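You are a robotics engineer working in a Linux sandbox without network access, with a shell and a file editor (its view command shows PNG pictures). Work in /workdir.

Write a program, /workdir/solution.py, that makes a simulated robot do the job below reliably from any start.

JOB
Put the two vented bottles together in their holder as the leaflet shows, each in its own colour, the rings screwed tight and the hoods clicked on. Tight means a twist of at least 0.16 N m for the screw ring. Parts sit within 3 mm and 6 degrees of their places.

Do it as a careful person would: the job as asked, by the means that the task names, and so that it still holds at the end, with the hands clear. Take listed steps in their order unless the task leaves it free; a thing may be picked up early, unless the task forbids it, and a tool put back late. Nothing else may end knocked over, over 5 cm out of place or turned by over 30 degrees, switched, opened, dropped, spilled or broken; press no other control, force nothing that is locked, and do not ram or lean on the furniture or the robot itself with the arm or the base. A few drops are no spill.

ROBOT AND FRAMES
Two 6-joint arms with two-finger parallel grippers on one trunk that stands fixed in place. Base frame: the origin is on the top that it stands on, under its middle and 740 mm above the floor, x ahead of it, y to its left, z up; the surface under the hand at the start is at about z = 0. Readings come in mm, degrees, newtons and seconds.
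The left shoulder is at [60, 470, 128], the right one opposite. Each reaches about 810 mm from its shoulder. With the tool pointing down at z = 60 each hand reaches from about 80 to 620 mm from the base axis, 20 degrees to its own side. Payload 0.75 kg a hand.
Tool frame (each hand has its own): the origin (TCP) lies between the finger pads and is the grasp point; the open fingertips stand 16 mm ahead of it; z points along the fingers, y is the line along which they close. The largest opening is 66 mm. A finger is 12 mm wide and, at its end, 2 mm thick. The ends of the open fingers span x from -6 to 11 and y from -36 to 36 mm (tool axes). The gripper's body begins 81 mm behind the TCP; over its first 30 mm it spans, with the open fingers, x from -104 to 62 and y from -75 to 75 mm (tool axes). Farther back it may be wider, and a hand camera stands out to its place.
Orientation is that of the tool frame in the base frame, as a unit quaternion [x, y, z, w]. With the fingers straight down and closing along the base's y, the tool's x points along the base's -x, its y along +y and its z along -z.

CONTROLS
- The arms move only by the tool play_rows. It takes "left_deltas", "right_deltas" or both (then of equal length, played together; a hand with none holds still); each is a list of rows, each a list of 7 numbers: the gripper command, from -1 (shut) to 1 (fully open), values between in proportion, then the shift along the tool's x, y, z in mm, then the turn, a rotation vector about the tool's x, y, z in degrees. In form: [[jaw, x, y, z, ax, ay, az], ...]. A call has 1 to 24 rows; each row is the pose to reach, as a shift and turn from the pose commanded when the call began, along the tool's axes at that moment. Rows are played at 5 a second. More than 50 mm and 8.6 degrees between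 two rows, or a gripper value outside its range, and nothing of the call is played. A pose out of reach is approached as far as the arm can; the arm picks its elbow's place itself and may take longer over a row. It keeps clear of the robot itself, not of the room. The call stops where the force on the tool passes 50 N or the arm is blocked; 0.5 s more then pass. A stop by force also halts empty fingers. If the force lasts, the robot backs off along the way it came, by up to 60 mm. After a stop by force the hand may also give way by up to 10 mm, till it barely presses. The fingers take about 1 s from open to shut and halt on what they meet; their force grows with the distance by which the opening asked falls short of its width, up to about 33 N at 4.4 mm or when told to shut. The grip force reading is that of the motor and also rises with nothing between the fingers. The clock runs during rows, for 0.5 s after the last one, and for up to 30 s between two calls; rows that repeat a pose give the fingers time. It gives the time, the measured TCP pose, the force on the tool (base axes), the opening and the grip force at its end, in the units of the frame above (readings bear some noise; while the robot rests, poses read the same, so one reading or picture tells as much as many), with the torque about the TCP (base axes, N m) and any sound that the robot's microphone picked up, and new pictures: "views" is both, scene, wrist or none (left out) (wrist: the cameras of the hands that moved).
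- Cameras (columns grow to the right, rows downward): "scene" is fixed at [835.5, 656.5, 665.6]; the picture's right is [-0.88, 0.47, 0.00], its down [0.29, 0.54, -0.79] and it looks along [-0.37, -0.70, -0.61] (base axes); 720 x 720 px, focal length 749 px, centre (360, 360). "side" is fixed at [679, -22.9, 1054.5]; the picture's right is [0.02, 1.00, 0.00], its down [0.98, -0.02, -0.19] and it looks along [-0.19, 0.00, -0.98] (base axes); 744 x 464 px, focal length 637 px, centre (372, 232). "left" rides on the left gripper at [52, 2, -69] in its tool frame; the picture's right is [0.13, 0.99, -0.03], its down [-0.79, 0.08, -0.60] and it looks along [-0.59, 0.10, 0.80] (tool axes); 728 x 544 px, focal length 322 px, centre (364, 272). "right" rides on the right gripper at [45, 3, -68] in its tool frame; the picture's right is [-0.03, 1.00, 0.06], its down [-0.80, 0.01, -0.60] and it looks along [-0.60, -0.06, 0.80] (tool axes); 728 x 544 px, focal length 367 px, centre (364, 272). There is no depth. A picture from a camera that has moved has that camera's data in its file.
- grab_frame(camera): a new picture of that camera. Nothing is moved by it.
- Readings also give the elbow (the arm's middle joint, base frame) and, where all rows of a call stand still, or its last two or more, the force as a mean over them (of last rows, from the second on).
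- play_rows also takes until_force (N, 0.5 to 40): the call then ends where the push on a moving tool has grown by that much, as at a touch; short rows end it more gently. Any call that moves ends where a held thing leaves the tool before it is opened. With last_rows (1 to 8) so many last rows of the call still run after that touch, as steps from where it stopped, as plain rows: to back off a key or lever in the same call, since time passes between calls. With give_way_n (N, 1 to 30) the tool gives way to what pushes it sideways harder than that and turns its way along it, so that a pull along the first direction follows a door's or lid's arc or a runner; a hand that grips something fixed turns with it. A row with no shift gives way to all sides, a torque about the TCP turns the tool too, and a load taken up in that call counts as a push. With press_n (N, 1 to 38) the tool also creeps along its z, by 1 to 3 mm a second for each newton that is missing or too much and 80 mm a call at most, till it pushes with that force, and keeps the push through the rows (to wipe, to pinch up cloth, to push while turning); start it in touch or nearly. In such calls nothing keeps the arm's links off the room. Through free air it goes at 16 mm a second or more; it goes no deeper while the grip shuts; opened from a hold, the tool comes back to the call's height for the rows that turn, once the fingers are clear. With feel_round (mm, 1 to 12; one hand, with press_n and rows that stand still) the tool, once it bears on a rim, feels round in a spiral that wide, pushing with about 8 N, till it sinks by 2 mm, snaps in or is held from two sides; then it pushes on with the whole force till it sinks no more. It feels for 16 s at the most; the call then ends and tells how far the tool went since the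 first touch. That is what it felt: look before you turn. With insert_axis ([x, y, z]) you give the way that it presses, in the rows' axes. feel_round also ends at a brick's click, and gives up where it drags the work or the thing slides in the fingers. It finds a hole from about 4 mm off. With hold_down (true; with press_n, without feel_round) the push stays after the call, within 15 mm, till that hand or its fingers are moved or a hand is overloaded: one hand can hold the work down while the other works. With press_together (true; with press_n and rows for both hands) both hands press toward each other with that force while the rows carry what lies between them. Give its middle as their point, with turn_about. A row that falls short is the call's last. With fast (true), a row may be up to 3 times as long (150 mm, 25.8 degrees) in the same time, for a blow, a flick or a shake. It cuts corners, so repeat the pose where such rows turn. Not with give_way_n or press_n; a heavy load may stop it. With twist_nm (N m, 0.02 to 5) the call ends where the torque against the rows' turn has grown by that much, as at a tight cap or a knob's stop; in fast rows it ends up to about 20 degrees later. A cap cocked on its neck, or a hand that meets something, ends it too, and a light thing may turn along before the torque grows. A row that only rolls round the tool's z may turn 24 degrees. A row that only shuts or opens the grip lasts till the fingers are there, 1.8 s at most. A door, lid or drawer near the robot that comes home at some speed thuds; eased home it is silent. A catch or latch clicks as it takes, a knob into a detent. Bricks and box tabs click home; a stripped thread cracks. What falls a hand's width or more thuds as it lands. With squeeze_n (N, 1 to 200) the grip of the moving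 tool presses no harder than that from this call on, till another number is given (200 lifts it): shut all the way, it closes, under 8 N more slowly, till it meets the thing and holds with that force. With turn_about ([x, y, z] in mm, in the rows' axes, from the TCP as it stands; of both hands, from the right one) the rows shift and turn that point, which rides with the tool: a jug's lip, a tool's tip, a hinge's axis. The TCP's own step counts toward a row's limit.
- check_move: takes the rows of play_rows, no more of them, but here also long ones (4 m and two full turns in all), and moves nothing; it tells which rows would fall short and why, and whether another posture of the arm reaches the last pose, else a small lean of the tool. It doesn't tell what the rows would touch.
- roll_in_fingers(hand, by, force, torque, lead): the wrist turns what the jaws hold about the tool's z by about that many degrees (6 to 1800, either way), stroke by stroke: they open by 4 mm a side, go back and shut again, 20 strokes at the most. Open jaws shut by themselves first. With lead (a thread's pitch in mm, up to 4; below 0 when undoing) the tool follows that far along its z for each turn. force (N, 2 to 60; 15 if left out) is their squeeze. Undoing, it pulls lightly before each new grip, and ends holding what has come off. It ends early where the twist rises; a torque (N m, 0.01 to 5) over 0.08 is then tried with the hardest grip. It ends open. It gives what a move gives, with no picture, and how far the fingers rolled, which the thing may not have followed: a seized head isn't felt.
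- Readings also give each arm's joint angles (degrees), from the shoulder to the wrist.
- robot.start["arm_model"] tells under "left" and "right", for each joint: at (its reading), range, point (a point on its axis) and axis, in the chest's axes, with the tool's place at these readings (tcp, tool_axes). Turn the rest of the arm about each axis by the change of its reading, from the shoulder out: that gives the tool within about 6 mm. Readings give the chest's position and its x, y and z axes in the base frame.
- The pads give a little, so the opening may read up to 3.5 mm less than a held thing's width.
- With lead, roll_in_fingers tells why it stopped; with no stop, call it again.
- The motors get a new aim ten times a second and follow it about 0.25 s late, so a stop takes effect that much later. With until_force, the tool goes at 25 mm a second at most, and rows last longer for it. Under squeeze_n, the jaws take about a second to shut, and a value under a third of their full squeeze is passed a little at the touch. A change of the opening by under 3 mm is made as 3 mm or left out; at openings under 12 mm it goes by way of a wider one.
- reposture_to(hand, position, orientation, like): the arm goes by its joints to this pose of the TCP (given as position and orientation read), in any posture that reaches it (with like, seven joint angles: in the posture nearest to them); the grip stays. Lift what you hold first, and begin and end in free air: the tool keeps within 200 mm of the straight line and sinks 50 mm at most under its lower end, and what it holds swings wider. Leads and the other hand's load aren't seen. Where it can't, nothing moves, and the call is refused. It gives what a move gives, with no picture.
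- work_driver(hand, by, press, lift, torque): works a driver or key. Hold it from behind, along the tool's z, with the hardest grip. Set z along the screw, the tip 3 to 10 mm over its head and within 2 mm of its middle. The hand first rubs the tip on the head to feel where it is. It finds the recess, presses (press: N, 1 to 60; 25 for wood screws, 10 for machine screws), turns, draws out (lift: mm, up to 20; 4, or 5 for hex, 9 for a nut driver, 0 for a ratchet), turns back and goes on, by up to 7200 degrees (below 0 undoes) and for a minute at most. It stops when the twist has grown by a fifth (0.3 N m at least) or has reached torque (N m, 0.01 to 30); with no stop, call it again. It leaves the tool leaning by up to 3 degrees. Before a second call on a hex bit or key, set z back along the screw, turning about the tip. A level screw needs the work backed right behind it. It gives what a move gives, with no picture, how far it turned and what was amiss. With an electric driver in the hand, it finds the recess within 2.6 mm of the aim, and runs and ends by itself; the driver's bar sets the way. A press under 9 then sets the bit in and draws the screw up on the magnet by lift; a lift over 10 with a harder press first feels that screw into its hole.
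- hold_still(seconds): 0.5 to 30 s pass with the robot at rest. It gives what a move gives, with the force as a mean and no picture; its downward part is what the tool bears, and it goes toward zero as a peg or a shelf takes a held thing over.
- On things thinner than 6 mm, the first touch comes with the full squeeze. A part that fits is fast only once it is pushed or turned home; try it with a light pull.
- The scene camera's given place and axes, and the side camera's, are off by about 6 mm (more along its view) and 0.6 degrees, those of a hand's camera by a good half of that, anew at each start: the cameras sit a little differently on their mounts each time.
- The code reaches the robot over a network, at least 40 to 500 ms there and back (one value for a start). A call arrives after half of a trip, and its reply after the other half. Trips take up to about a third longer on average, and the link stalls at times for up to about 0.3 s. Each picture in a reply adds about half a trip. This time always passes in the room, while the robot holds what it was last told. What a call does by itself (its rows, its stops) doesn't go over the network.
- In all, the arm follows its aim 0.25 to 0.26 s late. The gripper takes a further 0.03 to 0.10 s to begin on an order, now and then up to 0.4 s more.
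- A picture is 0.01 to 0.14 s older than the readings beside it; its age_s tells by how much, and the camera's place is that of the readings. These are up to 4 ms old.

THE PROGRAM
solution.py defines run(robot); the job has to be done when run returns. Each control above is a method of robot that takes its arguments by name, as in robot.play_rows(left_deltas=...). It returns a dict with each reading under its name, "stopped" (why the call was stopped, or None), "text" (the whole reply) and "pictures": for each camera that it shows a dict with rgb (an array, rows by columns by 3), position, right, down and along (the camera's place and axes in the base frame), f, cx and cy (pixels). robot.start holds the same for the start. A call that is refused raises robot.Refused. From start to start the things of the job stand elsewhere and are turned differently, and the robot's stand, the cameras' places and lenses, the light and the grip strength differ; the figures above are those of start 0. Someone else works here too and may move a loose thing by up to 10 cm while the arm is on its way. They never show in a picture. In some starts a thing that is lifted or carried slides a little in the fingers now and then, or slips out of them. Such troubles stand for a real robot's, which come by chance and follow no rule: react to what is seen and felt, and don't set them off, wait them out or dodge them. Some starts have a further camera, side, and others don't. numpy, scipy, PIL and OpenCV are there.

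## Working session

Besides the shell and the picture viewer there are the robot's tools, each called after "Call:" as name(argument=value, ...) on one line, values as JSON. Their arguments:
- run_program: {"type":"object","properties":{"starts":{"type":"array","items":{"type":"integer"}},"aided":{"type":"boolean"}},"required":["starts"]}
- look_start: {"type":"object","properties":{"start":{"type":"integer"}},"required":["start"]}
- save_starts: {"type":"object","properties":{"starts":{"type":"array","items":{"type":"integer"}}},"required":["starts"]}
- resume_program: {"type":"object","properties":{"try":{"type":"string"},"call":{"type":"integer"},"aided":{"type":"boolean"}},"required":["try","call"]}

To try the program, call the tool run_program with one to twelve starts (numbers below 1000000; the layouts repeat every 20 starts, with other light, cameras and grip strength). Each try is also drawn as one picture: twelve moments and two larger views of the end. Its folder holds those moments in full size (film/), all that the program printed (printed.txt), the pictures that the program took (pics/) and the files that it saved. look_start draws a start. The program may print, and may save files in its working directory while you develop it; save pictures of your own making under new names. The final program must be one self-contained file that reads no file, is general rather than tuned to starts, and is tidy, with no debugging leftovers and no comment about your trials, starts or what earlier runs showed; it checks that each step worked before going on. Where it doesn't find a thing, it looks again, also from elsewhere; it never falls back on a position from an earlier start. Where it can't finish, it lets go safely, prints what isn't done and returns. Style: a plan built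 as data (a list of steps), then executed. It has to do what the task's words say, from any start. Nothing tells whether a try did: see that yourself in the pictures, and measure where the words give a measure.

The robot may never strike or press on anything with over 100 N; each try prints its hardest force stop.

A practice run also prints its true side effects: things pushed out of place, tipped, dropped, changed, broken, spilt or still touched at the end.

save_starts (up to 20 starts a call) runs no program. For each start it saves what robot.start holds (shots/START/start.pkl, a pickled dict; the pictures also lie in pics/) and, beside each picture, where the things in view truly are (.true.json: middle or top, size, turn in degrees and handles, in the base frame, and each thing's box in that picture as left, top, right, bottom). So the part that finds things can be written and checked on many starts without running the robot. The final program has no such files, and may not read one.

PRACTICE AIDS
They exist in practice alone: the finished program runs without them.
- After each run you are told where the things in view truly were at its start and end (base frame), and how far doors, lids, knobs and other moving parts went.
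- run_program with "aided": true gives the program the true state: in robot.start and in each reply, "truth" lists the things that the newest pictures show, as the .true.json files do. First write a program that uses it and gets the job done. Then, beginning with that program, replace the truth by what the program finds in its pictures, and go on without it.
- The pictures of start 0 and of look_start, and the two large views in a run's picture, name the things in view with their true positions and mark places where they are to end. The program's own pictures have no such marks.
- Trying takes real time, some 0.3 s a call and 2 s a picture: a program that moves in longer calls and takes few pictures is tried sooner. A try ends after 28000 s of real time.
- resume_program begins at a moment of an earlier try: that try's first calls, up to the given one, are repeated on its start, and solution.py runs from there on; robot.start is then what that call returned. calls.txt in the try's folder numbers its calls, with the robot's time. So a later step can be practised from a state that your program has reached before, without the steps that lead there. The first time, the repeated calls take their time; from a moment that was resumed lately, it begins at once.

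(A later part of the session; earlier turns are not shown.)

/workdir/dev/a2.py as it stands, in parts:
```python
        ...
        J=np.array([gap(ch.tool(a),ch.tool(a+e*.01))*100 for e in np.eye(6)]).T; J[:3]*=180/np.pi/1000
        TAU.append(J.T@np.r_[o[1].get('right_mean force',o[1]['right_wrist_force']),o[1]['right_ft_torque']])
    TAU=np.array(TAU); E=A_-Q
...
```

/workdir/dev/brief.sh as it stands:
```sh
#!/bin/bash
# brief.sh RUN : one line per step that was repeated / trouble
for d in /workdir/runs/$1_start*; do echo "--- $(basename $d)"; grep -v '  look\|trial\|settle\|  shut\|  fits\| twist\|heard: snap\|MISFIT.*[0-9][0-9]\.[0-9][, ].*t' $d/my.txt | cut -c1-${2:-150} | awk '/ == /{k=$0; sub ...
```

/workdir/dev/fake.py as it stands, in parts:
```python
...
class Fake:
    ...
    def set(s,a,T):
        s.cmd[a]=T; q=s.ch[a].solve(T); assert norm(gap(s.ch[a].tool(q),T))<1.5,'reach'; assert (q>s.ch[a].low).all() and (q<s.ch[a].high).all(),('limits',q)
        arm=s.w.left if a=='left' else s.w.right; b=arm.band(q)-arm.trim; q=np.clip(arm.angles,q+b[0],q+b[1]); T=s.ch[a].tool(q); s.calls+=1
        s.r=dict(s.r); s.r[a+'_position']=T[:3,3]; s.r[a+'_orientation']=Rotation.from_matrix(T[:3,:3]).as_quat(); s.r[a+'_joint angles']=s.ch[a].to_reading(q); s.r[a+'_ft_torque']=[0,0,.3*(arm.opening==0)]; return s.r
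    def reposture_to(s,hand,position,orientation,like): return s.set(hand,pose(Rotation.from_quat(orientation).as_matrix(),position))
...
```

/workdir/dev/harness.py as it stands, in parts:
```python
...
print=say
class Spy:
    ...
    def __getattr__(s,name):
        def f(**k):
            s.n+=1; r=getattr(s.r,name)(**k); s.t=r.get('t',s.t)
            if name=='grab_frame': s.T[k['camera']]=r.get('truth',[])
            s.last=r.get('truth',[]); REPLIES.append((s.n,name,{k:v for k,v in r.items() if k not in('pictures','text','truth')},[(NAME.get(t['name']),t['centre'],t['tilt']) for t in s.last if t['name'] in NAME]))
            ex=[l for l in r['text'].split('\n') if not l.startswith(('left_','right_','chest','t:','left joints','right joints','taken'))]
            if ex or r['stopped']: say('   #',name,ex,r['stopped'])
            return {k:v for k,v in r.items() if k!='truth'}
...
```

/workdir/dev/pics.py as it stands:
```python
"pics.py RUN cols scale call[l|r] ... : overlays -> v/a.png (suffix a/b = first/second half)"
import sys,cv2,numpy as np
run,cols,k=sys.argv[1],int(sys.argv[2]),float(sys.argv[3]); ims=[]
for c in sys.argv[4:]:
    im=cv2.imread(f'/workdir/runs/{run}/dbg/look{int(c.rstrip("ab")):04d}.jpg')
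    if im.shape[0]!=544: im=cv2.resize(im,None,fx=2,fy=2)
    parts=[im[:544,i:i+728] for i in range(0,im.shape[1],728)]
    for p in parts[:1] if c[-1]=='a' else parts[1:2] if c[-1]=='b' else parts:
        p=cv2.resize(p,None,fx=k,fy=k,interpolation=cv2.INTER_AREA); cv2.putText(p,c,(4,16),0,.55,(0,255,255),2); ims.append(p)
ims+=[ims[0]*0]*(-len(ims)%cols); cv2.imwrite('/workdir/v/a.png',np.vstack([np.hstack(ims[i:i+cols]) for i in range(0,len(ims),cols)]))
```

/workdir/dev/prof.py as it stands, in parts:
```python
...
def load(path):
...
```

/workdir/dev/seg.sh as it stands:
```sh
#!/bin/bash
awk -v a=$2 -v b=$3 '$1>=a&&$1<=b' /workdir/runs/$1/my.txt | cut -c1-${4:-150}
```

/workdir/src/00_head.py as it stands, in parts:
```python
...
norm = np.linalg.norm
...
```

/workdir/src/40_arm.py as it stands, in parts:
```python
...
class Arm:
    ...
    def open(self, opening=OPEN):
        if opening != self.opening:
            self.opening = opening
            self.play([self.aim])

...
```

Call:
run_program(starts=[42,43,44,45,46,52,54,56,58,59], aided=true)

```text
start 42: the program ran to its end; ended at 673 s after 253 calls; force stops 0; side effects: none; picture: runs/024_start42/film.png
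truly, at the start (base frame, mm): twin bottle holder middle [428.0, -8.0, 6.0], turned 84.0 degrees; vented bottle middle [464.0, 340.0, 41.0], turned -122.0 degrees; vent tube middle [419.0, -291.0, 34.0], turned 93.0 degrees; latex teat middle [409.0, -233.0, 13.0], turned 60.0 degrees; vented bottle middle [372.0, -369.0, 41.0], turned -149.0 degrees; vent tube middle [372.0, 299.0, 5.0], turned 97.0 degrees; latex teat middle [427.0, 199.0, 13.0], turned 84.0 degrees; screw ring middle [493.0, 214.0, 4.0], turned -101.0 degrees; bottle hood middle [454.0, -372.0, 13.0], turned -13.0 degrees; screw ring middle [487.0, -261.0, 4.0], turned 119.0 degrees; bottle hood middle [626.0, 265.0, 9.0], turned -147.0 degrees; leaflet middle [200.0, -31.0, 123.0], turned 94.0 degrees; bottle parts tray middle [477.0, 273.0, 14.0], turned 84.0 degrees; bottle parts tray middle [449.0, -320.0, 14.0], turned 77.0 degrees
truly, at the end (base frame, mm): twin bottle holder middle [390.0, 8.0, 6.0], turned 83.0 degrees; vented bottle middle [384.0, -47.0, 45.0], turned -167.0 degrees; vent tube middle [374.0, -293.0, 7.0], turned -17.0 degrees; latex teat middle [409.0, -231.0, 13.0], turned 59.0 degrees; vented bottle middle [396.0, 62.0, 45.0], turned -171.0 degrees; vent tube middle [372.0, 299.0, 5.0], turned 97.0 degrees; latex teat middle [427.0, 199.0, 13.0], turned 84.0 degrees; screw ring middle [493.0, 214.0, 4.0], turned -101.0 degrees; bottle hood middle [454.0, -372.0, 13.0], turned -13.0 degrees; screw ring middle [503.0, -276.0, 4.0], turned 142.0 degrees; bottle hood middle [626.0, 265.0, 9.0], turned -147.0 degrees; bottle parts tray middle [449.0, -320.0, 14.0], turned 77.0 degrees; bottle parts tray middle [477.0, 273.0, 14.0], turned 84.0 degrees; leaflet middle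 [200.0, -31.0, 123.0], turned 94.0 degrees

start 43: the program ran to its end; ended at 1212 s after 442 calls; force stops 0; side effects: none; picture: runs/024_start43/film.png
truly, at the start (base frame, mm): twin bottle holder middle [409.0, -42.0, 14.0], turned 86.0 degrees; vented bottle middle [410.0, 309.0, 49.0], turned 126.0 degrees; vent tube middle [397.0, -361.0, 43.0], turned -53.0 degrees; latex teat middle [398.0, -269.0, 22.0], turned 30.0 degrees; vented bottle middle [418.0, -458.0, 49.0], turned -17.0 degrees; vent tube middle [554.0, 360.0, 17.0], turned -150.0 degrees; latex teat middle [409.0, 159.0, 22.0], turned 93.0 degrees; screw ring middle [469.0, 227.0, 13.0], turned -85.0 degrees; bottle hood middle [490.0, 305.0, 22.0], turned -172.0 degrees; screw ring middle [479.0, -296.0, 13.0], turned 22.0 degrees; bottle hood middle [483.0, -403.0, 22.0], turned 176.0 degrees; bottle parts tray middle [458.0, -352.0, 22.0], turned 98.0 degrees; leaflet middle [194.0, -55.0, 132.0], turned 90.0 degrees; bottle parts tray middle [456.0, 243.0, 22.0], turned 84.0 degrees
truly, at the end (base frame, mm): twin bottle holder middle [400.0, -7.0, 14.0], turned 89.0 degrees; vented bottle middle [400.0, -61.0, 54.0], turned 93.0 degrees; vent tube middle [400.0, -60.0, 73.0], turned -23.0 degrees; latex teat middle [398.0, -269.0, 22.0], turned 30.0 degrees; vented bottle middle [401.0, 47.0, 54.0], turned -3.0 degrees; vent tube middle [400.0, 47.0, 73.0], turned -113.0 degrees; latex teat middle [409.0, 159.0, 22.0], turned 93.0 degrees; screw ring middle [469.0, 228.0, 13.0], turned -85.0 degrees; bottle hood middle [490.0, 305.0, 22.0], turned -172.0 degrees; screw ring middle [479.0, -296.0, 13.0], turned 22.0 degrees; bottle hood middle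 [483.0, -403.0, 22.0], turned 176.0 degrees; bottle parts tray middle [458.0, -352.0, 22.0], turned 98.0 degrees; bottle parts tray middle [456.0, 243.0, 22.0], turned 84.0 degrees

start 44: the program ran to its end; ended at 1116 s after 663 calls; force stops 0; side effects: none; picture: runs/024_start44/film.png
truly, at the start (base frame, mm): twin bottle holder middle [429.0, 20.0, 13.0], turned 95.0 degrees; vented bottle middle [470.0, -333.0, 51.0], turned 129.0 degrees; vent tube middle [466.0, -246.0, 44.0], turned 20.0 degrees; latex teat middle [470.0, -190.0, 21.0], turned -118.0 degrees; vented bottle middle [388.0, 383.0, 51.0], turned -52.0 degrees; vent tube middle [396.0, 321.0, 44.0], turned 34.0 degrees; latex teat middle [399.0, 249.0, 21.0], turned -8.0 degrees; screw ring middle [567.0, -208.0, 11.0], turned 88.0 degrees; bottle hood middle [474.0, 380.0, 21.0], turned 131.0 degrees; screw ring middle [479.0, 258.0, 11.0], turned -152.0 degrees; bottle hood middle [572.0, -305.0, 21.0], turned -102.0 degrees; leaflet middle [209.0, 47.0, 129.0], turned 101.0 degrees; bottle parts tray middle [434.0, 313.0, 22.0], turned 97.0 degrees; bottle parts tray middle [523.0, -268.0, 22.0], turned 87.0 degrees
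truly, at the end (base frame, mm): twin bottle holder middle [413.0, 8.0, 13.0], turned 98.0 degrees; vented bottle middle [421.0, -51.0, 57.0], turned 89.0 degrees; vent tube middle [421.0, -51.0, 77.0], turned -3.0 degrees; latex teat middle [422.0, -51.0, 130.0], turned -131.0 degrees; vented bottle middle [405.0, 67.0, 57.0], turned -76.0 degrees; vent tube middle [405.0, 67.0, 77.0], turned -48.0 degrees; latex teat middle [405.0, 66.0, 130.0], turned -86.0 degrees; screw ring middle [421.0, -51.0, 109.0], turned -27.0 degrees; bottle hood middle [421.0, -51.0, 135.0], turned 48.0 degrees; screw ring middle [405.0, 67.0, 109.0], turned 34.0 degrees; bottle hood middle [405.0, 67.0, 135.0], turned -81.0 degrees; bottle parts tray middle [434.0, 313.0, 22.0], turned 97.0 degrees; bottle parts tray middle [522.0, -269.0, 22.0], turned 87.0 degrees; leaflet middle [209.0, 47.0, 129.0], turned 101.0 degrees

start 45: the program ran to its end; ended at 797 s after 362 calls; force stops 0; side effects: none; picture: runs/024_start45/film.png
truly, at the start (base frame, mm): twin bottle holder middle [530.0, -80.0, 13.0], turned -108.0 degrees; vented bottle middle [432.0, -452.0, 49.0], turned -117.0 degrees; vent tube middle [452.0, -376.0, 43.0], turned -16.0 degrees; latex teat middle [468.0, -276.0, 21.0], turned -21.0 degrees; vented bottle middle [514.0, 326.0, 49.0], turned 118.0 degrees; vent tube middle [437.0, 251.0, 15.0], turned -119.0 degrees; latex teat middle [477.0, 168.0, 21.0], turned 87.0 degrees; screw ring middle [558.0, 213.0, 12.0], turned -29.0 degrees; bottle hood middle [578.0, 279.0, 21.0], turned 109.0 degrees; screw ring middle [547.0, -308.0, 12.0], turned -91.0 degrees; bottle hood middle [534.0, -422.0, 21.0], turned 109.0 degrees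; leaflet middle [264.0, -14.0, 131.0], turned 92.0 degrees; bottle parts tray middle [503.0, -361.0, 21.0], turned 85.0 degrees
truly, at the end (base frame, mm): twin bottle holder middle [427.0, 0.0, 13.0], turned -95.0 degrees; vented bottle middle [422.0, -55.0, 54.0], turned -98.0 degrees; vent tube middle [423.0, -54.0, 73.0], turned -61.0 degrees; latex teat middle [423.0, -54.0, 123.0], turned 2.0 degrees; vented bottle middle [431.0, 54.0, 54.0], turned 81.0 degrees; vent tube middle [431.0, 55.0, 73.0], turned -36.0 degrees; latex teat middle [486.0, 8.0, 9.0], turned -164.0 degrees; screw ring middle [558.0, 213.0, 12.0], turned -29.0 degrees; bottle hood middle [578.0, 279.0, 21.0], turned 109.0 degrees; screw ring middle [541.0, -345.0, 12.0], turned -86.0 degrees; bottle hood middle [534.0, -424.0, 21.0], turned 109.0 degrees; bottle parts tray middle [504.0, -363.0, 21.0], turned 84.0 degrees; bottle parts tray middle [524.0, 247.0, 21.0], turned 87.0 degrees; leaflet middle [264.0, -14.0, 131.0], turned 92.0 degrees

start 46: the program ran to its end; ended at 1109 s after 400 calls; force stops 0; side effects: vb vent orange was dropped, not set down; picture: runs/024_start46/film.png
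truly, at the start (base frame, mm): twin bottle holder middle [413.0, -51.0, 7.0], turned 86.0 degrees; vented bottle middle [411.0, -459.0, 43.0], turned -133.0 degrees; vent tube middle [403.0, -347.0, 36.0], turned -168.0 degrees; latex teat middle [388.0, -284.0, 15.0], turned 96.0 degrees; vented bottle middle [394.0, 272.0, 43.0], turned 24.0 degrees; vent tube middle [553.0, 253.0, 9.0], turned 37.0 degrees; latex teat middle [403.0, 153.0, 15.0], turned 86.0 degrees; screw ring middle [460.0, 179.0, 5.0], turned 12.0 degrees; bottle hood middle [483.0, 295.0, 15.0], turned -168.0 degrees; screw ring middle [464.0, -296.0, 5.0], turned -57.0 degrees; bottle hood middle [509.0, -388.0, 15.0], turned 68.0 degrees; leaflet middle [182.0, -92.0, 124.0], turned 81.0 degrees; bottle parts tray middle [451.0, 232.0, 15.0], turned 86.0 degrees; bottle parts tray middle [441.0, -361.0, 15.0], turned 96.0 degrees
truly, at the end (base frame, mm): twin bottle holder middle [370.0, -16.0, 7.0], turned 89.0 degrees; vented bottle middle [368.0, -72.0, 48.0], turned -70.0 degrees; vent tube middle [368.0, -72.0, 67.0], turned -136.0 degrees; latex teat middle [388.0, -284.0, 15.0], turned 96.0 degrees; vented bottle middle [371.0, 39.0, 48.0], turned 6.0 degrees; vent tube middle [377.0, 43.0, 71.0], turned -30.0 degrees; latex teat middle [403.0, 153.0, 15.0], turned 86.0 degrees; screw ring middle [460.0, 179.0, 5.0], turned 12.0 degrees; bottle hood middle [483.0, 295.0, 15.0], turned -168.0 degrees; screw ring middle [464.0, -296.0, 5.0], turned -57.0 degrees; bottle hood middle [509.0, -388.0, 15.0], turned 68.0 degrees; bottle parts tray middle [441.0, -361.0, 15.0], turned 96.0 degrees; bottle parts tray middle [451.0, 232.0, 15.0], turned 86.0 degrees

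start 52: the program ran to its end; ended at 1260 s after 763 calls; force stops 0; side effects: none; picture: runs/024_start52/film.png
truly, at the start (base frame, mm): twin bottle holder middle [491.0, -38.0, 12.0], turned -73.0 degrees; vented bottle middle [504.0, -393.0, 48.0], turned 70.0 degrees; vent tube middle [475.0, -307.0, 41.0], turned -159.0 degrees; latex teat middle [485.0, -234.0, 20.0], turned 86.0 degrees; vented bottle middle [382.0, 321.0, 48.0], turned -47.0 degrees; vent tube middle [598.0, 254.0, 10.0], turned -36.0 degrees; latex teat middle [403.0, 169.0, 20.0], turned 94.0 degrees; screw ring middle [570.0, -266.0, 11.0], turned -48.0 degrees; bottle hood middle [432.0, 280.0, 20.0], turned -141.0 degrees; screw ring middle [501.0, 168.0, 11.0], turned 174.0 degrees; bottle hood middle [581.0, -340.0, 20.0], turned -41.0 degrees; leaflet middle [230.0, 23.0, 130.0], turned 97.0 degrees; bottle parts tray middle [439.0, 252.0, 20.0], turned 94.0 degrees; bottle parts tray middle [523.0, -324.0, 20.0], turned 98.0 degrees
truly, at the end (base frame, mm): twin bottle holder middle [458.0, -34.0, 12.0], turned -80.0 degrees; vented bottle middle [468.0, -88.0, 52.0], turned 159.0 degrees; vent tube middle [468.0, -89.0, 72.0], turned -19.0 degrees; latex teat middle [469.0, -89.0, 121.0], turned 144.0 degrees; vented bottle middle [448.0, 19.0, 52.0], turned 45.0 degrees; vent tube middle [448.0, 19.0, 72.0], turned 106.0 degrees; latex teat middle [448.0, 19.0, 121.0], turned -109.0 degrees; screw ring middle [468.0, -88.0, 101.0], turned 18.0 degrees; bottle hood middle [468.0, -88.0, 125.0], turned -114.0 degrees; screw ring middle [448.0, 19.0, 101.0], turned 16.0 degrees; bottle hood middle [448.0, 19.0, 125.0], turned -2.0 degrees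; bottle parts tray middle [443.0, 282.0, 20.0], turned 95.0 degrees; bottle parts tray middle [523.0, -324.0, 20.0], turned 98.0 degrees; leaflet middle [230.0, 23.0, 130.0], turned 97.0 degrees

start 54: the program ran to its end; ended at 1269 s after 668 calls; force stops 1, the hardest at 62 N; side effects: none; picture: runs/024_start54/film.png
truly, at the start (base frame, mm): twin bottle holder middle [502.0, 1.0, 12.0], turned -100.0 degrees; vented bottle middle [430.0, -424.0, 50.0], turned 88.0 degrees; vent tube middle [459.0, -345.0, 43.0], turned 178.0 degrees; latex teat middle [465.0, -267.0, 20.0], turned -52.0 degrees; vented bottle middle [482.0, 308.0, 50.0], turned 45.0 degrees; vent tube middle [577.0, 361.0, 14.0], turned -94.0 degrees; latex teat middle [465.0, 182.0, 20.0], turned 86.0 degrees; screw ring middle [555.0, 211.0, 11.0], turned -154.0 degrees; bottle hood middle [546.0, -373.0, 20.0], turned 163.0 degrees; screw ring middle [535.0, -282.0, 11.0], turned 10.0 degrees; bottle hood middle [657.0, 309.0, 16.0], turned 67.0 degrees; leaflet middle [264.0, 6.0, 129.0], turned 81.0 degrees; bottle parts tray middle [515.0, 265.0, 21.0], turned 86.0 degrees; bottle parts tray middle [506.0, -339.0, 21.0], turned 80.0 degrees
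truly, at the end (base frame, mm): twin bottle holder middle [488.0, 2.0, 12.0], turned -93.0 degrees; vented bottle middle [486.0, -56.0, 55.0], turned -19.0 degrees; vent tube middle [486.0, -56.0, 76.0], turned 55.0 degrees; latex teat middle [486.0, -56.0, 128.0], turned 110.0 degrees; vented bottle middle [491.0, 61.0, 55.0], turned -148.0 degrees; vent tube middle [491.0, 61.0, 76.0], turned -172.0 degrees; latex teat middle [491.0, 61.0, 128.0], turned -72.0 degrees; screw ring middle [486.0, -56.0, 107.0], turned -41.0 degrees; bottle hood middle [486.0, -56.0, 133.0], turned 176.0 degrees; screw ring middle [491.0, 61.0, 107.0], turned -135.0 degrees; bottle hood middle [491.0, 61.0, 133.0], turned 51.0 degrees; bottle parts tray middle [506.0, -340.0, 21.0], turned 81.0 degrees; bottle parts tray middle [515.0, 265.0, 21.0], turned 86.0 degrees; leaflet middle [264.0, 1.0, 129.0], turned 81.0 degrees

start 56: the program ran to its end; ended at 1101 s after 664 calls; force stops 0; side effects: none; picture: runs/024_start56/film.png
truly, at the start (base frame, mm): twin bottle holder middle [443.0, -13.0, 10.0], turned 95.0 degrees; vented bottle middle [369.0, 354.0, 46.0], turned 124.0 degrees; vent tube middle [427.0, -299.0, 40.0], turned -54.0 degrees; latex teat middle [437.0, -217.0, 18.0], turned 95.0 degrees; vented bottle middle [459.0, -387.0, 46.0], turned 97.0 degrees; vent tube middle [395.0, 245.0, 40.0], turned 62.0 degrees; latex teat middle [401.0, 187.0, 18.0], turned 95.0 degrees; screw ring middle [462.0, 219.0, 9.0], turned 20.0 degrees; bottle hood middle [526.0, -360.0, 18.0], turned -153.0 degrees; screw ring middle [521.0, -215.0, 9.0], turned -157.0 degrees; bottle hood middle [485.0, 327.0, 18.0], turned 71.0 degrees; leaflet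 middle [214.0, 10.0, 127.0], turned 104.0 degrees; bottle parts tray middle [437.0, 273.0, 18.0], turned 95.0 degrees; bottle parts tray middle [488.0, -295.0, 18.0], turned 95.0 degrees
truly, at the end (base frame, mm): twin bottle holder middle [417.0, -13.0, 10.0], turned 85.0 degrees; vented bottle middle [411.0, -67.0, 51.0], turned 17.0 degrees; vent tube middle [410.0, -68.0, 71.0], turned 176.0 degrees; latex teat middle [411.0, -68.0, 121.0], turned -28.0 degrees; vented bottle middle [423.0, 43.0, 51.0], turned -31.0 degrees; vent tube middle [423.0, 43.0, 71.0], turned 127.0 degrees; latex teat middle [423.0, 42.0, 121.0], turned -113.0 degrees; screw ring middle [411.0, -67.0, 101.0], turned -150.0 degrees; bottle hood middle [411.0, -67.0, 126.0], turned -136.0 degrees; screw ring middle [423.0, 43.0, 101.0], turned 117.0 degrees; bottle hood middle [423.0, 43.0, 126.0], turned 51.0 degrees; bottle parts tray middle [437.0, 273.0, 18.0], turned 95.0 degrees; bottle parts tray middle [488.0, -295.0, 18.0], turned 95.0 degrees; leaflet middle [214.0, 10.0, 127.0], turned 104.0 degrees

start 58: the program ran to its end; ended at 1393 s after 708 calls; force stops 0; side effects: none; picture: runs/024_start58/film.png
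truly, at the start (base frame, mm): twin bottle holder middle [424.0, 52.0, 15.0], turned 93.0 degrees; vented bottle middle [436.0, -382.0, 53.0], turned 71.0 degrees; vent tube middle [449.0, -273.0, 46.0], turned 100.0 degrees; latex teat middle [433.0, -179.0, 23.0], turned -146.0 degrees; vented bottle middle [357.0, 415.0, 53.0], turned 76.0 degrees; vent tube middle [544.0, 392.0, 18.0], turned 116.0 degrees; latex teat middle [385.0, 234.0, 23.0], turned 93.0 degrees; screw ring middle [485.0, 277.0, 13.0], turned -1.0 degrees; bottle hood middle [434.0, 432.0, 23.0], turned -1.0 degrees; screw ring middle [512.0, -218.0, 13.0], turned -160.0 degrees; bottle hood middle [532.0, -318.0, 23.0], turned -102.0 degrees; leaflet middle [194.0, 55.0, 131.0], turned 98.0 degrees; bottle parts tray middle [426.0, 324.0, 23.0], turned 93.0 degrees; bottle parts tray middle [481.0, -284.0, 23.0], turned 90.0 degrees
truly, at the end (base frame, mm): twin bottle holder middle [395.0, 2.0, 15.0], turned 88.0 degrees; vented bottle middle [395.0, -57.0, 58.0], turned -47.0 degrees; vent tube middle [395.0, -56.0, 79.0], turned -17.0 degrees; latex teat middle [395.0, -57.0, 132.0], turned 84.0 degrees; vented bottle middle [396.0, 63.0, 58.0], turned -70.0 degrees; vent tube middle [395.0, 63.0, 79.0], turned -111.0 degrees; latex teat middle [395.0, 63.0, 132.0], turned -19.0 degrees; screw ring middle [395.0, -57.0, 111.0], turned 143.0 degrees; bottle hood middle [395.0, -57.0, 138.0], turned 22.0 degrees; screw ring middle [396.0, 63.0, 111.0], turned 91.0 degrees; bottle hood middle [514.0, -202.0, 23.0], turned -113.0 degrees; bottle parts tray middle [426.0, 324.0, 23.0], turned 93.0 degrees; bottle parts tray middle [481.0, -284.0, 23.0], turned 90.0 degrees; leaflet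 middle [194.0, 55.0, 131.0], turned 98.0 degrees

start 59: the program ran to its end; ended at 1099 s after 377 calls; force stops 0; side effects: vb vent teal was dropped, not set down; picture: runs/024_start59/film.png
truly, at the start (base frame, mm): twin bottle holder middle [437.0, -59.0, 9.0], turned 91.0 degrees; vented bottle middle [375.0, 298.0, 47.0], turned -152.0 degrees; vent tube middle [407.0, -383.0, 40.0], turned -115.0 degrees; latex teat middle [412.0, -290.0, 17.0], turned -3.0 degrees; vented bottle middle [414.0, -472.0, 47.0], turned -51.0 degrees; vent tube middle [548.0, 293.0, 12.0], turned 64.0 degrees; latex teat middle [385.0, 134.0, 17.0], turned 91.0 degrees; screw ring middle [506.0, -284.0, 7.0], turned 90.0 degrees; bottle hood middle [528.0, -388.0, 17.0], turned 114.0 degrees; screw ring middle [445.0, 208.0, 7.0], turned 96.0 degrees; bottle hood middle [487.0, 268.0, 17.0], turned -109.0 degrees; leaflet middle [192.0, -106.0, 125.0], turned 88.0 degrees; bottle parts tray middle [469.0, -369.0, 18.0], turned 97.0 degrees; bottle parts tray middle [429.0, 221.0, 18.0], turned 91.0 degrees
truly, at the end (base frame, mm): twin bottle holder middle [364.0, -36.0, 9.0], turned 89.0 degrees; vented bottle middle [363.0, -95.0, 52.0], turned -123.0 degrees; vent tube middle [426.0, -275.0, 15.0], turned 19.0 degrees; latex teat middle [412.0, -290.0, 17.0], turned -3.0 degrees; vented bottle middle [365.0, 21.0, 52.0], turned -68.0 degrees; vent tube middle [548.0, 293.0, 12.0], turned 64.0 degrees; latex teat middle [385.0, 134.0, 17.0], turned 91.0 degrees; screw ring middle [511.0, -284.0, 7.0], turned 91.0 degrees; bottle hood middle [528.0, -388.0, 17.0], turned 114.0 degrees; screw ring middle [445.0, 208.0, 7.0], turned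 96.0 degrees; bottle hood middle [487.0, 268.0, 17.0], turned -109.0 degrees; bottle parts tray middle [469.0, -369.0, 18.0], turned 97.0 degrees; leaflet middle [192.0, -106.0, 125.0], turned 88.0 degrees; bottle parts tray middle [429.0, 221.0, 18.0], turned 91.0 degrees
```

```bash
cd /workdir
sed -i "s/\\\\|MISFIT[^']*'/'/" dev/brief.sh; dev/brief.sh 024 140 | grep -v '^  \|^$\|Traceback\|During\|^Trouble\|^SystemError' 
```

```text
--- 024_start42
108 DROP orange bottle [ 455.0 -119.0  185.0]
109    # play_rows ['heard: thud'] None
111 DROPPED [([383.0, -43.0, 45.0], 0), ([444.0, -258.0, 20.0], 90)]
111 Trouble: the held thing left the tool
115 == fit the left bottle t=267 wall=668
189 Trouble: the orange bottle does not sit in its place
189 == fit the left bottle t=453 wall=889
193 Trouble: the orange bottle has moved
194 == fit the left bottle t=481 wall=911
210 Trouble: the fingers missed the orange bottle
212 == fit the left bottle t=531 wall=964
215 Trouble: the orange bottle has moved
216 == fit the left bottle t=541 wall=976
241 Trouble: the orange bottle has moved
242 == fit the left bottle t=633 wall=1071
251 Trouble: no posture to take the orange bottle
251 == fit the left bottle t=655 wall=1094
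251 Trouble: no posture to take the orange bottle
253 Not done: fit the left bottle; fit the right vent; fit the left vent; fit the right teat; fit the left teat; fit the right ring; screw t
253 END t=673 wall=1109 cpu=222 mem=387
--- 024_start43
52 Trouble: the holder has moved
53 == bring the holder within reach t=178 wall=523
182 DROP blue vent [506.0 146.0 151.0]
183    # play_rows ['heard: thud'] None
185 DROPPED [([400.0, -60.0, 73.0], 0), ([500.0, 167.0, 16.0], 76)]
185 Trouble: the held thing left the tool
190 == fit the left vent t=399 wall=801
218    # play_rows ['stopped in row 7 (left hand): the held thing left the tool; the commanded pose is now the measured one'] stopped in row
218 Trouble: the left arm stopped: stopped in row 7 (left hand): the held thing left the tool; the commanded pose is now the measured one
223 == fit the left vent t=476 wall=887
330 Trouble: the blue vent is not to be found
331 == fit the left vent t=838 wall=1241
<run_path>.Trouble: the blue vent is not to be found
442 END t=1212 wall=1631 cpu=269 mem=385
--- 024_start44
66 == bring the holder within reach t=195 wall=400
82 == bring the holder within reach t=228 wall=452
241 DROP latex teat [ 466.0 -192.0   91.0]
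244 DROPPED [([468.0, -191.0, 21.0], 0), ([399.0, 249.0, 21.0], 0)]
244 Trouble: the held thing left the tool
249 == fit the right teat t=486 wall=792
432 DROP orange ring [480.0 225.0  60.0]
435 DROPPED [([420.0, -51.0, 109.0], 0), ([485.0, 223.0, 11.0], 0)]
435 Trouble: the held thing left the tool
439 == fit the left ring t=778 wall=1176
563   MISFIT teal hood 3.6,1.6,3.1 t1.2 0.7/0.37
563 Trouble: the teal hood does not go in
565 == fit the right hood t=979 wall=1512
663 Both bottles are put together in the holder.
663 END t=1113 wall=1721 cpu=140 mem=389
--- 024_start45
75 DROP teal bottle [ 479.0 -341.0  168.0]
78 DROPPED [([505.0, -286.0, 27.0], 90), ([514.0, 326.0, 49.0], 0)]
78 Trouble: the held thing left the tool
81 == fit the right bottle t=224 wall=608
104 == fit the right bottle t=283 wall=671
202 == fit the right vent t=473 wall=900
331 DROP latex teat [473.0 111.0 137.0]
332    # play_rows ['heard: thud'] None
334 DROPPED [([423.0, -54.0, 123.0], 0), ([486.0, 8.0, 9.0], 114)]
334 Trouble: the held thing left the tool
339 == fit the left teat t=703 wall=1163
357 Trouble: no posture to take the latex teat
358 == fit the left teat t=772 wall=1249
358 Trouble: no posture to take the latex teat
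359 == fit the left teat t=775 wall=1254
359 Trouble: no posture to take the latex teat
360 == fit the left teat t=779 wall=1259
360 Trouble: no posture to take the latex teat
360 == fit the left teat t=779 wall=1261
360 Trouble: no posture to take the latex teat
360 == fit the left teat t=779 wall=1264
360 Trouble: no posture to take the latex teat
360 == fit the left teat t=779 wall=1266
360 Trouble: no posture to take the latex teat
362 Not done: fit the left teat; fit the right ring; screw the right ring tight; fit the left ring; screw the left ring tight; fit the right
362 END t=797 wall=1282 cpu=204 mem=388
--- 024_start46
174 DROP blue vent [374.0  35.0 246.0]
175    # play_rows ['heard: thud'] None
177 DROPPED [([368.0, -72.0, 67.0], 0), ([377.0, 43.0, 71.0], 11)]
177 Trouble: the held thing left the tool
181 == fit the left vent t=367 wall=823
288 Trouble: the blue vent is not to be found
290 == fit the left vent t=735 wall=1189
<run_path>.Trouble: the blue vent is not to be found
400 END t=1109 wall=1582 cpu=275 mem=393
--- 024_start52
106 DROP orange bottle [417.0 198.0 121.0]
109 DROPPED [([405.0, -62.0, 52.0], 0), ([416.0, 196.0, 48.0], 0)]
109 Trouble: the held thing left the tool
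113 == fit the left bottle t=260 wall=703
166 DROP blue vent [ 454.0 -138.0  171.0]
167    # play_rows ['heard: thud'] None
169 DROPPED [([461.0, -132.0, 10.0], 76), ([598.0, 254.0, 10.0], 76)]
169 Trouble: the held thing left the tool
172 == fit the right vent t=354 wall=807
311 Trouble: the fingers missed the latex teat
314 == fit the left teat t=593 wall=1125
323 Trouble: the fingers missed the latex teat
325 == fit the left teat t=613 wall=1150
337 Trouble: the fingers missed the latex teat
339 == fit the left teat t=636 wall=1180
347 Trouble: the fingers missed the latex teat
349 == fit the left teat t=656 wall=1212
358 Trouble: the fingers missed the latex teat
360 == fit the left teat t=676 wall=1238
389   MISFIT latex teat -1.1,-1.9,8.7 t0.6 1.2/0.24
389 Trouble: the latex teat does not go in
392 == fit the left teat t=720 wall=1331
763 Both bottles are put together in the holder.
763 END t=1256 wall=2216 cpu=200 mem=388
--- 024_start54
65 == bring the holder within reach t=204 wall=609
218 DROP latex teat [ 472.0 -231.0   64.0]
221 DROPPED [([475.0, -228.0, 20.0], 0), ([465.0, 182.0, 20.0], 0)]
221 Trouble: the held thing left the tool
226 == fit the right teat t=497 wall=942
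419 DROP orange ring [ 529.0 -155.0  109.0]
420    # play_rows ['heard: thud'] None
422 DROPPED [([421.0, -54.0, 107.0], 0), ([497.0, -167.0, 7.0], 0)]
422 Trouble: the held thing left the tool
426 == fit the left ring t=832 wall=1397
525    # play_rows ['left hand out of reach, approached as far as the arm can: row 1 (row 1: joint 6 at its end (1 is at the shoulder); shor
525 Trouble: the left arm stopped: out of reach
526    # play_rows ['stops so far: 1, the hardest at 62 N', 'stopped in row 1 (left hand): the force on the tool passed its limit at 62 N (t
526 Trouble: the left arm stopped: stopped in row 1 (left hand): the force on the tool passed its limit at 62 N (the readings are from after
527    # play_rows ['stops so far: 1, the hardest at 62 N'] None
528    # reposture_to ['stops so far: 1, the hardest at 62 N'] None
529    # play_rows ['stops so far: 1, the hardest at 62 N'] None
530    # play_rows ['stops so far: 1, the hardest at 62 N'] None
531    # play_rows ['stops so far: 1, the hardest at 62 N'] None
533    # play_rows ['stops so far: 1, the hardest at 62 N'] None
535    # play_rows ['stops so far: 1, the hardest at 62 N'] None
536    # play_rows ['stops so far: 1, the hardest at 62 N'] None
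537    # play_rows ['stops so far: 1, the hardest at 62 N'] None
538    # play_rows ['stops so far: 1, the hardest at 62 N'] None
539    # play_rows ['stops so far: 1, the hardest at 62 N'] None
541    # play_rows ['stops so far: 1, the hardest at 62 N'] None
542    # play_rows ['stops so far: 1, the hardest at 62 N'] None
543    # play_rows ['stops so far: 1, the hardest at 62 N'] None
546    # play_rows ['stops so far: 1, the hardest at 62 N'] None
547    # play_rows ['stops so far: 1, the hardest at 62 N'] None
548    # play_rows ['stops so far: 1, the hardest at 62 N'] None
549    # play_rows ['stops so far: 1, the hardest at 62 N'] None
550    # play_rows ['stops so far: 1, the hardest at 62 N'] None
553    # play_rows ['stops so far: 1, the hardest at 62 N'] None
554    # play_rows ['stops so far: 1, the hardest at 62 N'] None
555    # play_rows ['stops so far: 1, the hardest at 62 N'] None
556    # play_rows ['stops so far: 1, the hardest at 62 N'] None
557    # play_rows ['stops so far: 1, the hardest at 62 N'] None
560    # play_rows ['stops so far: 1, the hardest at 62 N'] None
561    # play_rows ['stops so far: 1, the hardest at 62 N'] None
566    # play_rows ['stops so far: 1, the hardest at 62 N'] None
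568    # play_rows ['stops so far: 1, the hardest at 62 N'] None
570    # play_rows ['stops so far: 1, the hardest at 62 N'] None
571    # play_rows ['stops so far: 1, the hardest at 62 N'] None
572    # play_rows ['stops so far: 1, the hardest at 62 N'] None
574    # play_rows ['stops so far: 1, the hardest at 62 N'] None
575    # play_rows ['stops so far: 1, the hardest at 62 N'] None
576    # play_rows ['stops so far: 1, the hardest at 62 N'] None
577    # play_rows ['stops so far: 1, the hardest at 62 N'] None
578    # play_rows ['stops so far: 1, the hardest at 62 N'] None
579    # play_rows ['stops so far: 1, the hardest at 62 N'] None
581    # play_rows ['stops so far: 1, the hardest at 62 N'] None
583    # play_rows ['stops so far: 1, the hardest at 62 N'] None
584    # play_rows ['stops so far: 1, the hardest at 62 N'] None
585    # play_rows ['stops so far: 1, the hardest at 62 N'] None
586    # play_rows ['stops so far: 1, the hardest at 62 N'] None
588    # play_rows ['stops so far: 1, the hardest at 62 N'] None
589    # play_rows ['stops so far: 1, the hardest at 62 N'] None
590    # play_rows ['stops so far: 1, the hardest at 62 N'] None
593    # play_rows ['stops so far: 1, the hardest at 62 N'] None
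594    # play_rows ['stops so far: 1, the hardest at 62 N'] None
595    # play_rows ['stops so far: 1, the hardest at 62 N'] None
596    # play_rows ['stops so far: 1, the hardest at 62 N'] None
597    # play_rows ['stops so far: 1, the hardest at 62 N'] None
600    # play_rows ['stops so far: 1, the hardest at 62 N'] None
603    # play_rows ['stops so far: 1, the hardest at 62 N'] None
604    # play_rows ['stops so far: 1, the hardest at 62 N'] None
608   MISFIT orange hood 0.8,1.1,4.5 t2.7 0.5/0.82
609    # play_rows ['stops so far: 1, the hardest at 62 N'] None
610    # play_rows ['stops so far: 1, the hardest at 62 N'] None
612    # play_rows ['stops so far: 1, the hardest at 62 N'] None
613    # play_rows ['stops so far: 1, the hardest at 62 N'] None
615    # play_rows ['stops so far: 1, the hardest at 62 N'] None
616    # play_rows ['stops so far: 1, the hardest at 62 N'] None
618    # play_rows ['stops so far: 1, the hardest at 62 N'] None
619    # play_rows ['stops so far: 1, the hardest at 62 N'] None
621    # play_rows ['stops so far: 1, the hardest at 62 N'] None
623    # play_rows ['stops so far: 1, the hardest at 62 N'] None
624    # play_rows ['stops so far: 1, the hardest at 62 N'] None
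625    # play_rows ['stops so far: 1, the hardest at 62 N'] None
626    # play_rows ['stops so far: 1, the hardest at 62 N'] None
628    # play_rows ['stops so far: 1, the hardest at 62 N'] None
629    # play_rows ['stops so far: 1, the hardest at 62 N'] None
630    # play_rows ['stops so far: 1, the hardest at 62 N'] None
631    # play_rows ['stops so far: 1, the hardest at 62 N'] None
632    # play_rows ['stops so far: 1, the hardest at 62 N'] None
633    # play_rows ['stops so far: 1, the hardest at 62 N'] None
635    # play_rows ['stops so far: 1, the hardest at 62 N'] None
637    # play_rows ['stops so far: 1, the hardest at 62 N'] None
638    # play_rows ['stops so far: 1, the hardest at 62 N'] None
639    # play_rows ['stops so far: 1, the hardest at 62 N'] None
640    # play_rows ['stops so far: 1, the hardest at 62 N'] None
641    # play_rows ['stops so far: 1, the hardest at 62 N'] None
642    # play_rows ['stops so far: 1, the hardest at 62 N'] None
643    # play_rows ['stops so far: 1, the hardest at 62 N'] None
644    # play_rows ['stops so far: 1, the hardest at 62 N'] None
647    # play_rows ['stops so far: 1, the hardest at 62 N'] None
649    # play_rows ['stops so far: 1, the hardest at 62 N'] None
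651    # play_rows ['stops so far: 1, the hardest at 62 N'] None
652    # play_rows ['stops so far: 1, the hardest at 62 N'] None
653    # play_rows ['stops so far: 1, the hardest at 62 N'] None
654    # play_rows ['stops so far: 1, the hardest at 62 N'] None
655    # play_rows ['stops so far: 1, the hardest at 62 N'] None
656    # play_rows ['stops so far: 1, the hardest at 62 N'] None
657    # play_rows ['stops so far: 1, the hardest at 62 N'] None
658    # play_rows ['stops so far: 1, the hardest at 62 N'] None
668 Both bottles are put together in the holder.
668 END t=1260 wall=2069 cpu=172 mem=387
--- 024_start56
180 DROP blue vent [402.0  79.0 193.0]
181    # play_rows ['heard: thud'] None
183 DROPPED [([403.0, -63.0, 71.0], 0), ([529.0, -12.0, 8.0], 76)]
183 Trouble: the held thing left the tool
188 == fit the left vent t=372 wall=635
314 DROP teal ring [456.0 222.0  28.0]
317 DROPPED [([462.0, 218.0, 9.0], 0), ([521.0, -215.0, 9.0], 0)]
317 Trouble: the held thing left the tool
322 == fit the right ring t=592 wall=909
579   MISFIT teal hood 3.1,-2.2,-1.6 t1.1 0.5/0.64
664 Both bottles are put together in the holder.
664 END t=1095 wall=1691 cpu=140 mem=384
--- 024_start58
358    # play_rows ['right hand out of reach, approached as far as the arm can: row 1 (row 1: joint 6 at its end (1 is at the shoulder); sho
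358 Trouble: the right arm stopped: out of reach
481 DROP teal hood [481.0 360.0  73.0]
484 DROPPED [([478.0, 366.0, 23.0], 0), ([531.0, -318.0, 23.0], 0)]
484 Trouble: the held thing left the tool
488 == fit the right hood t=829 wall=1463
555 DROP orange hood [424.0  41.0 217.0]
558 DROPPED [([395.0, -57.0, 138.0], 0), ([526.0, -176.0, 26.0], 113)]
558 Trouble: the held thing left the tool
561 == fit the left hood t=957 wall=1631
576 Trouble: the orange hood has moved
577 == fit the left hood t=1024 wall=1703
594 == fit the left hood t=1067 wall=1754
621 == fit the left hood t=1143 wall=1841
641 == fit the left hood t=1204 wall=1912
662 == fit the left hood t=1265 wall=1988
683 == fit the left hood t=1326 wall=2059
708 Not done: fit the left hood; click the left hood on; slide the holder back; check the bottles with the hands clear
708 END t=1393 wall=2133 cpu=240 mem=385
--- 024_start59
156 DROP blue vent [ 423.0 -257.0  161.0]
157    # play_rows ['heard: thud'] None
159 DROPPED [([426.0, -275.0, 15.0], 84), ([548.0, 293.0, 12.0], 87)]
159 Trouble: the held thing left the tool
162 == fit the right vent t=353 wall=798
269 Trouble: the blue vent is not to be found
270 == fit the right vent t=727 wall=1164
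<run_path>.Trouble: the blue vent is not to be found
377 END t=1099 wall=1548 cpu=281 mem=387
```

```bash
cd /workdir && sed -i "s/'right joints','taken'/'right joints','taken','stops so far'/" dev/harness.py && sed -i '/# [a-z_]* \[.stops so far[^,]*, the hardest at [0-9]* N.\] None/d' runs/024_start54/my.txt && cat > dev/rep.py <<'E'
"rep.py RUN a b side shapes.. : readings and truth per call"
import pickle,sys,numpy as np
run,a,b,s=sys.argv[1],int(sys.argv[2]),int(sys.argv[3]),{'l':'left','r':'right'}[sys.argv[4]]
I=lambda v:','.join('%.0f'%x for x in v)
for n,name,r,T in pickle.load(open(f'/workdir/runs/{run}/replies.pkl','rb')):
    if a<=n<=b and name!='grab_frame':
        p=r[s+'_position']; near=[min((t for t in T if t[0]==k),key=lambda t:np.linalg.norm(np.subtract(t[1],p)[:2]),default=None) for k in sys.argv[5:]]
        print(n,'t%.1f'%r['t'],I(p),'F',I(r[s+'_wrist_force']),'w',r[s+'_width'],*['%s %s t%d'%(t[0][:3],I(t[1]),t[2]) for t in near if t])
E
dev/seg.sh 024_start43 199 222 150 | grep -v trial; python3 dev/rep.py 024_start43 206 222 l vent bottle; echo; dev/seg.sh 024_start52 300 325 150 | grep -v trial;  python3 dev/rep.py 024_start52 300 324 l teat tray
```

```text
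202   look l tea 0.8/0.97 [-6.0,0.5,1.3 t0/0] tra 0.4/0.52 [-5.6,1.1,1.9 t0/0] rin 0.9/0.95 [-5.3,0.6,0.6 t0/0]
204   look l tea 0.8/0.96 [-6.0,0.5,1.3 t0/0] rin 0.9/0.95 [-5.3,0.6,0.5 t0/0] ven 1.0/0.97 [-6.1,0.6,0.3 t76/76]
207   settle 1 -0.7,0.5,-1.6 -> 0.2,0.2,-0.7,-0.0,-0.4
208   shut l 21.8 lean 30 [-43 -56  91  33  35 -34]
210   look l ven 0.4/0.75 [3.9,4.6,-2.9 t76/77] rin 0.5/0.93 [-5.3,0.6,0.5 t0/0] tra 0.3/0.57 [-5.6,1.1,1.9 t0/0]
215   look l ven 1.3/0.26 [-14.4,-0.4,-6.1 t0/13] bot 0.9/0.89 [-6.4,2.0,0.1 t0/0] ven 1.8/0.61 [-5.8,0.8,0.3 t1/0]
217   settle 2 -0.7,1.2,-1.6 -> 0.4,0.2,-0.8,-0.4,0.2
218    # play_rows ['stopped in row 7 (left hand): the held thing left the tool; the commanded pose is now the measured one'] stopped in row 7 (left h
218 Trouble: the left arm stopped: stopped in row 7 (left hand): the held thing left the tool; the commanded pose is now the measured one
206 t445.6 464,182,33 F -4,4,1 w 32.9 ven 500,166,15 t77 bot 402,46,54 t0
207 t446.8 464,182,34 F 0,-0,1 w 32.9 ven 500,165,15 t77 bot 402,46,54 t0
208 t448.5 464,180,34 F 1,-1,0 w 21.8 ven 499,158,16 t77 bot 402,46,54 t0
209 t451.4 463,182,91 F -0,1,-4 w 21.8 ven 498,160,72 t77 bot 402,46,54 t0
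211 t457.3 428,115,168 F -6,4,-2 w 21.8 ven 462,113,135 t58 bot 402,46,54 t0
212 t462.2 404,56,206 F 1,-1,3 w 21.8 ven 410,49,158 t14 bot 402,46,54 t0
213 t463.3 403,55,203 F -5,4,-2 w 21.8 ven 409,49,156 t13 bot 402,46,54 t0
216 t465.6 404,55,203 F 1,-0,-0 w 21.8 ven 410,49,156 t13 bot 402,46,54 t0
217 t466.7 404,54,204 F -0,-2,-1 w 21.8 ven 409,48,156 t13 bot 402,46,54 t0
218 t469.7 403,52,148 F 0,0,-0 w 0.0 ven 400,47,73 t0 bot 401,47,54 t0
219 t471.0 403,52,148 F -1,0,0 w 0.0 ven 400,47,73 t0 bot 401,47,54 t0
220 t472.3 403,52,149 F -1,-0,0 w 18.1 ven 400,47,73 t0 bot 401,47,54 t0
221 t474.0 403,53,201 F 2,-1,-2 w 18.1 ven 400,47,73 t0 bot 401,47,54 t0
222 t474.9 403,53,201 F 1,-1,-0 w 18.1 ven 400,47,73 t0 bot 401,47,54 t0

302   look l tea 1.0/0.98 [1.1,0.9,0.3 t0/0] ven 0.3/0.00 [0.0,2.8,-0.4 t7/0] bot 0.4/0.98 [0.5,0.6,0.2 t1/0]
304   look l tea 1.0/0.96 [1.5,0.8,-0.1 t0/0] ven 0.1/0.00 [0.0,2.9,-0.4 t7/0] rin 1.0/0.82 [0.5,0.7,-0.7 t1/0]
310   settle 4 1.2,-1.9,3.3 -> 1.8,-1.6,3.1,-0.2,0.1
311   shut l 33.4 lean 10 [-50 -52  82  13  56 -59]
311 Trouble: the fingers missed the latex teat
314 == fit the left teat t=593 wall=1125
317   look l tea 1.0/0.95 [3.3,-1.2,-0.1 t0/0] ven 0.3/0.00 [0.0,3.9,-0.4 t7/0] bot 0.3/0.00 [-0.5,1.6,0.2 t1/0]
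319   look l tea 1.0/0.96 [3.5,-1.3,-0.2 t0/0] rin 1.0/0.73 [3.6,-2.4,-0.8 t1/0] tra 0.5/0.60 [2.3,-2.2,0.9 t0/0]
322   settle 1 -1.6,0.9,-2.8 -> 0.1,-0.7,-0.2,-0.3,-0.0
323   shut l 33.8 lean 10 [-50 -53  83  13  55 -60]
323 Trouble: the fingers missed the latex teat
325 == fit the left teat t=613 wall=1150
300 t568.3 385,180,154 F -4,5,-1 w 66.1 tea 381,138,20 t0 tra 439,252,20 t0
301 t572.9 375,136,88 F -2,5,-0 w 66.1 tea 381,138,20 t0 tra 439,252,20 t0
303 t574.8 381,138,51 F 0,-1,2 w 66.1 tea 381,138,20 t0 tra 439,252,20 t0
305 t576.1 382,138,50 F -0,-1,2 w 58.1 tea 381,138,20 t0 tra 439,252,20 t0
306 t578.0 387,137,26 F 0,-1,5 w 58.1 tea 381,138,20 t0 tra 439,252,20 t0
307 t579.2 387,137,26 F -2,1,5 w 58.1 tea 381,138,20 t0 tra 439,252,20 t0
308 t580.2 387,137,26 F -3,4,7 w 58.1 tea 381,138,20 t0 tra 439,252,20 t0
309 t581.2 387,138,26 F -4,4,8 w 58.1 tea 381,138,20 t0 tra 439,252,20 t0
310 t582.2 388,137,26 F -4,5,9 w 58.1 tea 381,138,20 t0 tra 439,252,20 t0
311 t587.8 389,137,26 F -3,4,10 w 33.4 tea 380,140,20 t0 tra 437,256,20 t0
312 t588.8 389,137,26 F -0,3,9 w 51.3 tea 380,141,20 t0 tra 437,256,20 t0
313 t591.8 387,136,197 F -1,0,-4 w 51.3 tea 380,142,20 t0 tra 437,256,20 t0
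314 t592.8 387,136,197 F -0,0,-3 w 51.3 tea 380,142,20 t0 tra 437,256,20 t0
315 t594.3 386,137,197 F -1,2,-4 w 66.1 tea 380,142,20 t0 tra 437,256,20 t0
316 t596.7 374,138,81 F 2,-1,3 w 66.1 tea 380,142,20 t0 tra 437,256,20 t0
318 t598.5 380,143,45 F 0,-1,1 w 66.1 tea 380,142,20 t0 tra 437,256,20 t0
320 t600.5 380,143,44 F 1,-1,2 w 57.0 tea 380,142,20 t0 tra 437,256,20 t0
321 t602.2 384,143,20 F -2,1,2 w 57.0 tea 380,142,20 t0 tra 437,256,20 t0
322 t603.2 385,142,22 F 3,-5,-2 w 57.0 tea 380,142,20 t0 tra 437,256,20 t0
323 t608.8 386,142,23 F 5,-6,-3 w 33.8 tea 382,145,20 t1 tra 437,261,20 t0
324 t609.8 385,142,23 F 2,-2,-2 w 52.1 tea 382,147,20 t0 tra 437,261,20 t0
```

```bash
cd /workdir
python3 dev/pics.py 024_start43 2 1 204 210 215
```

```text
(no output)
```

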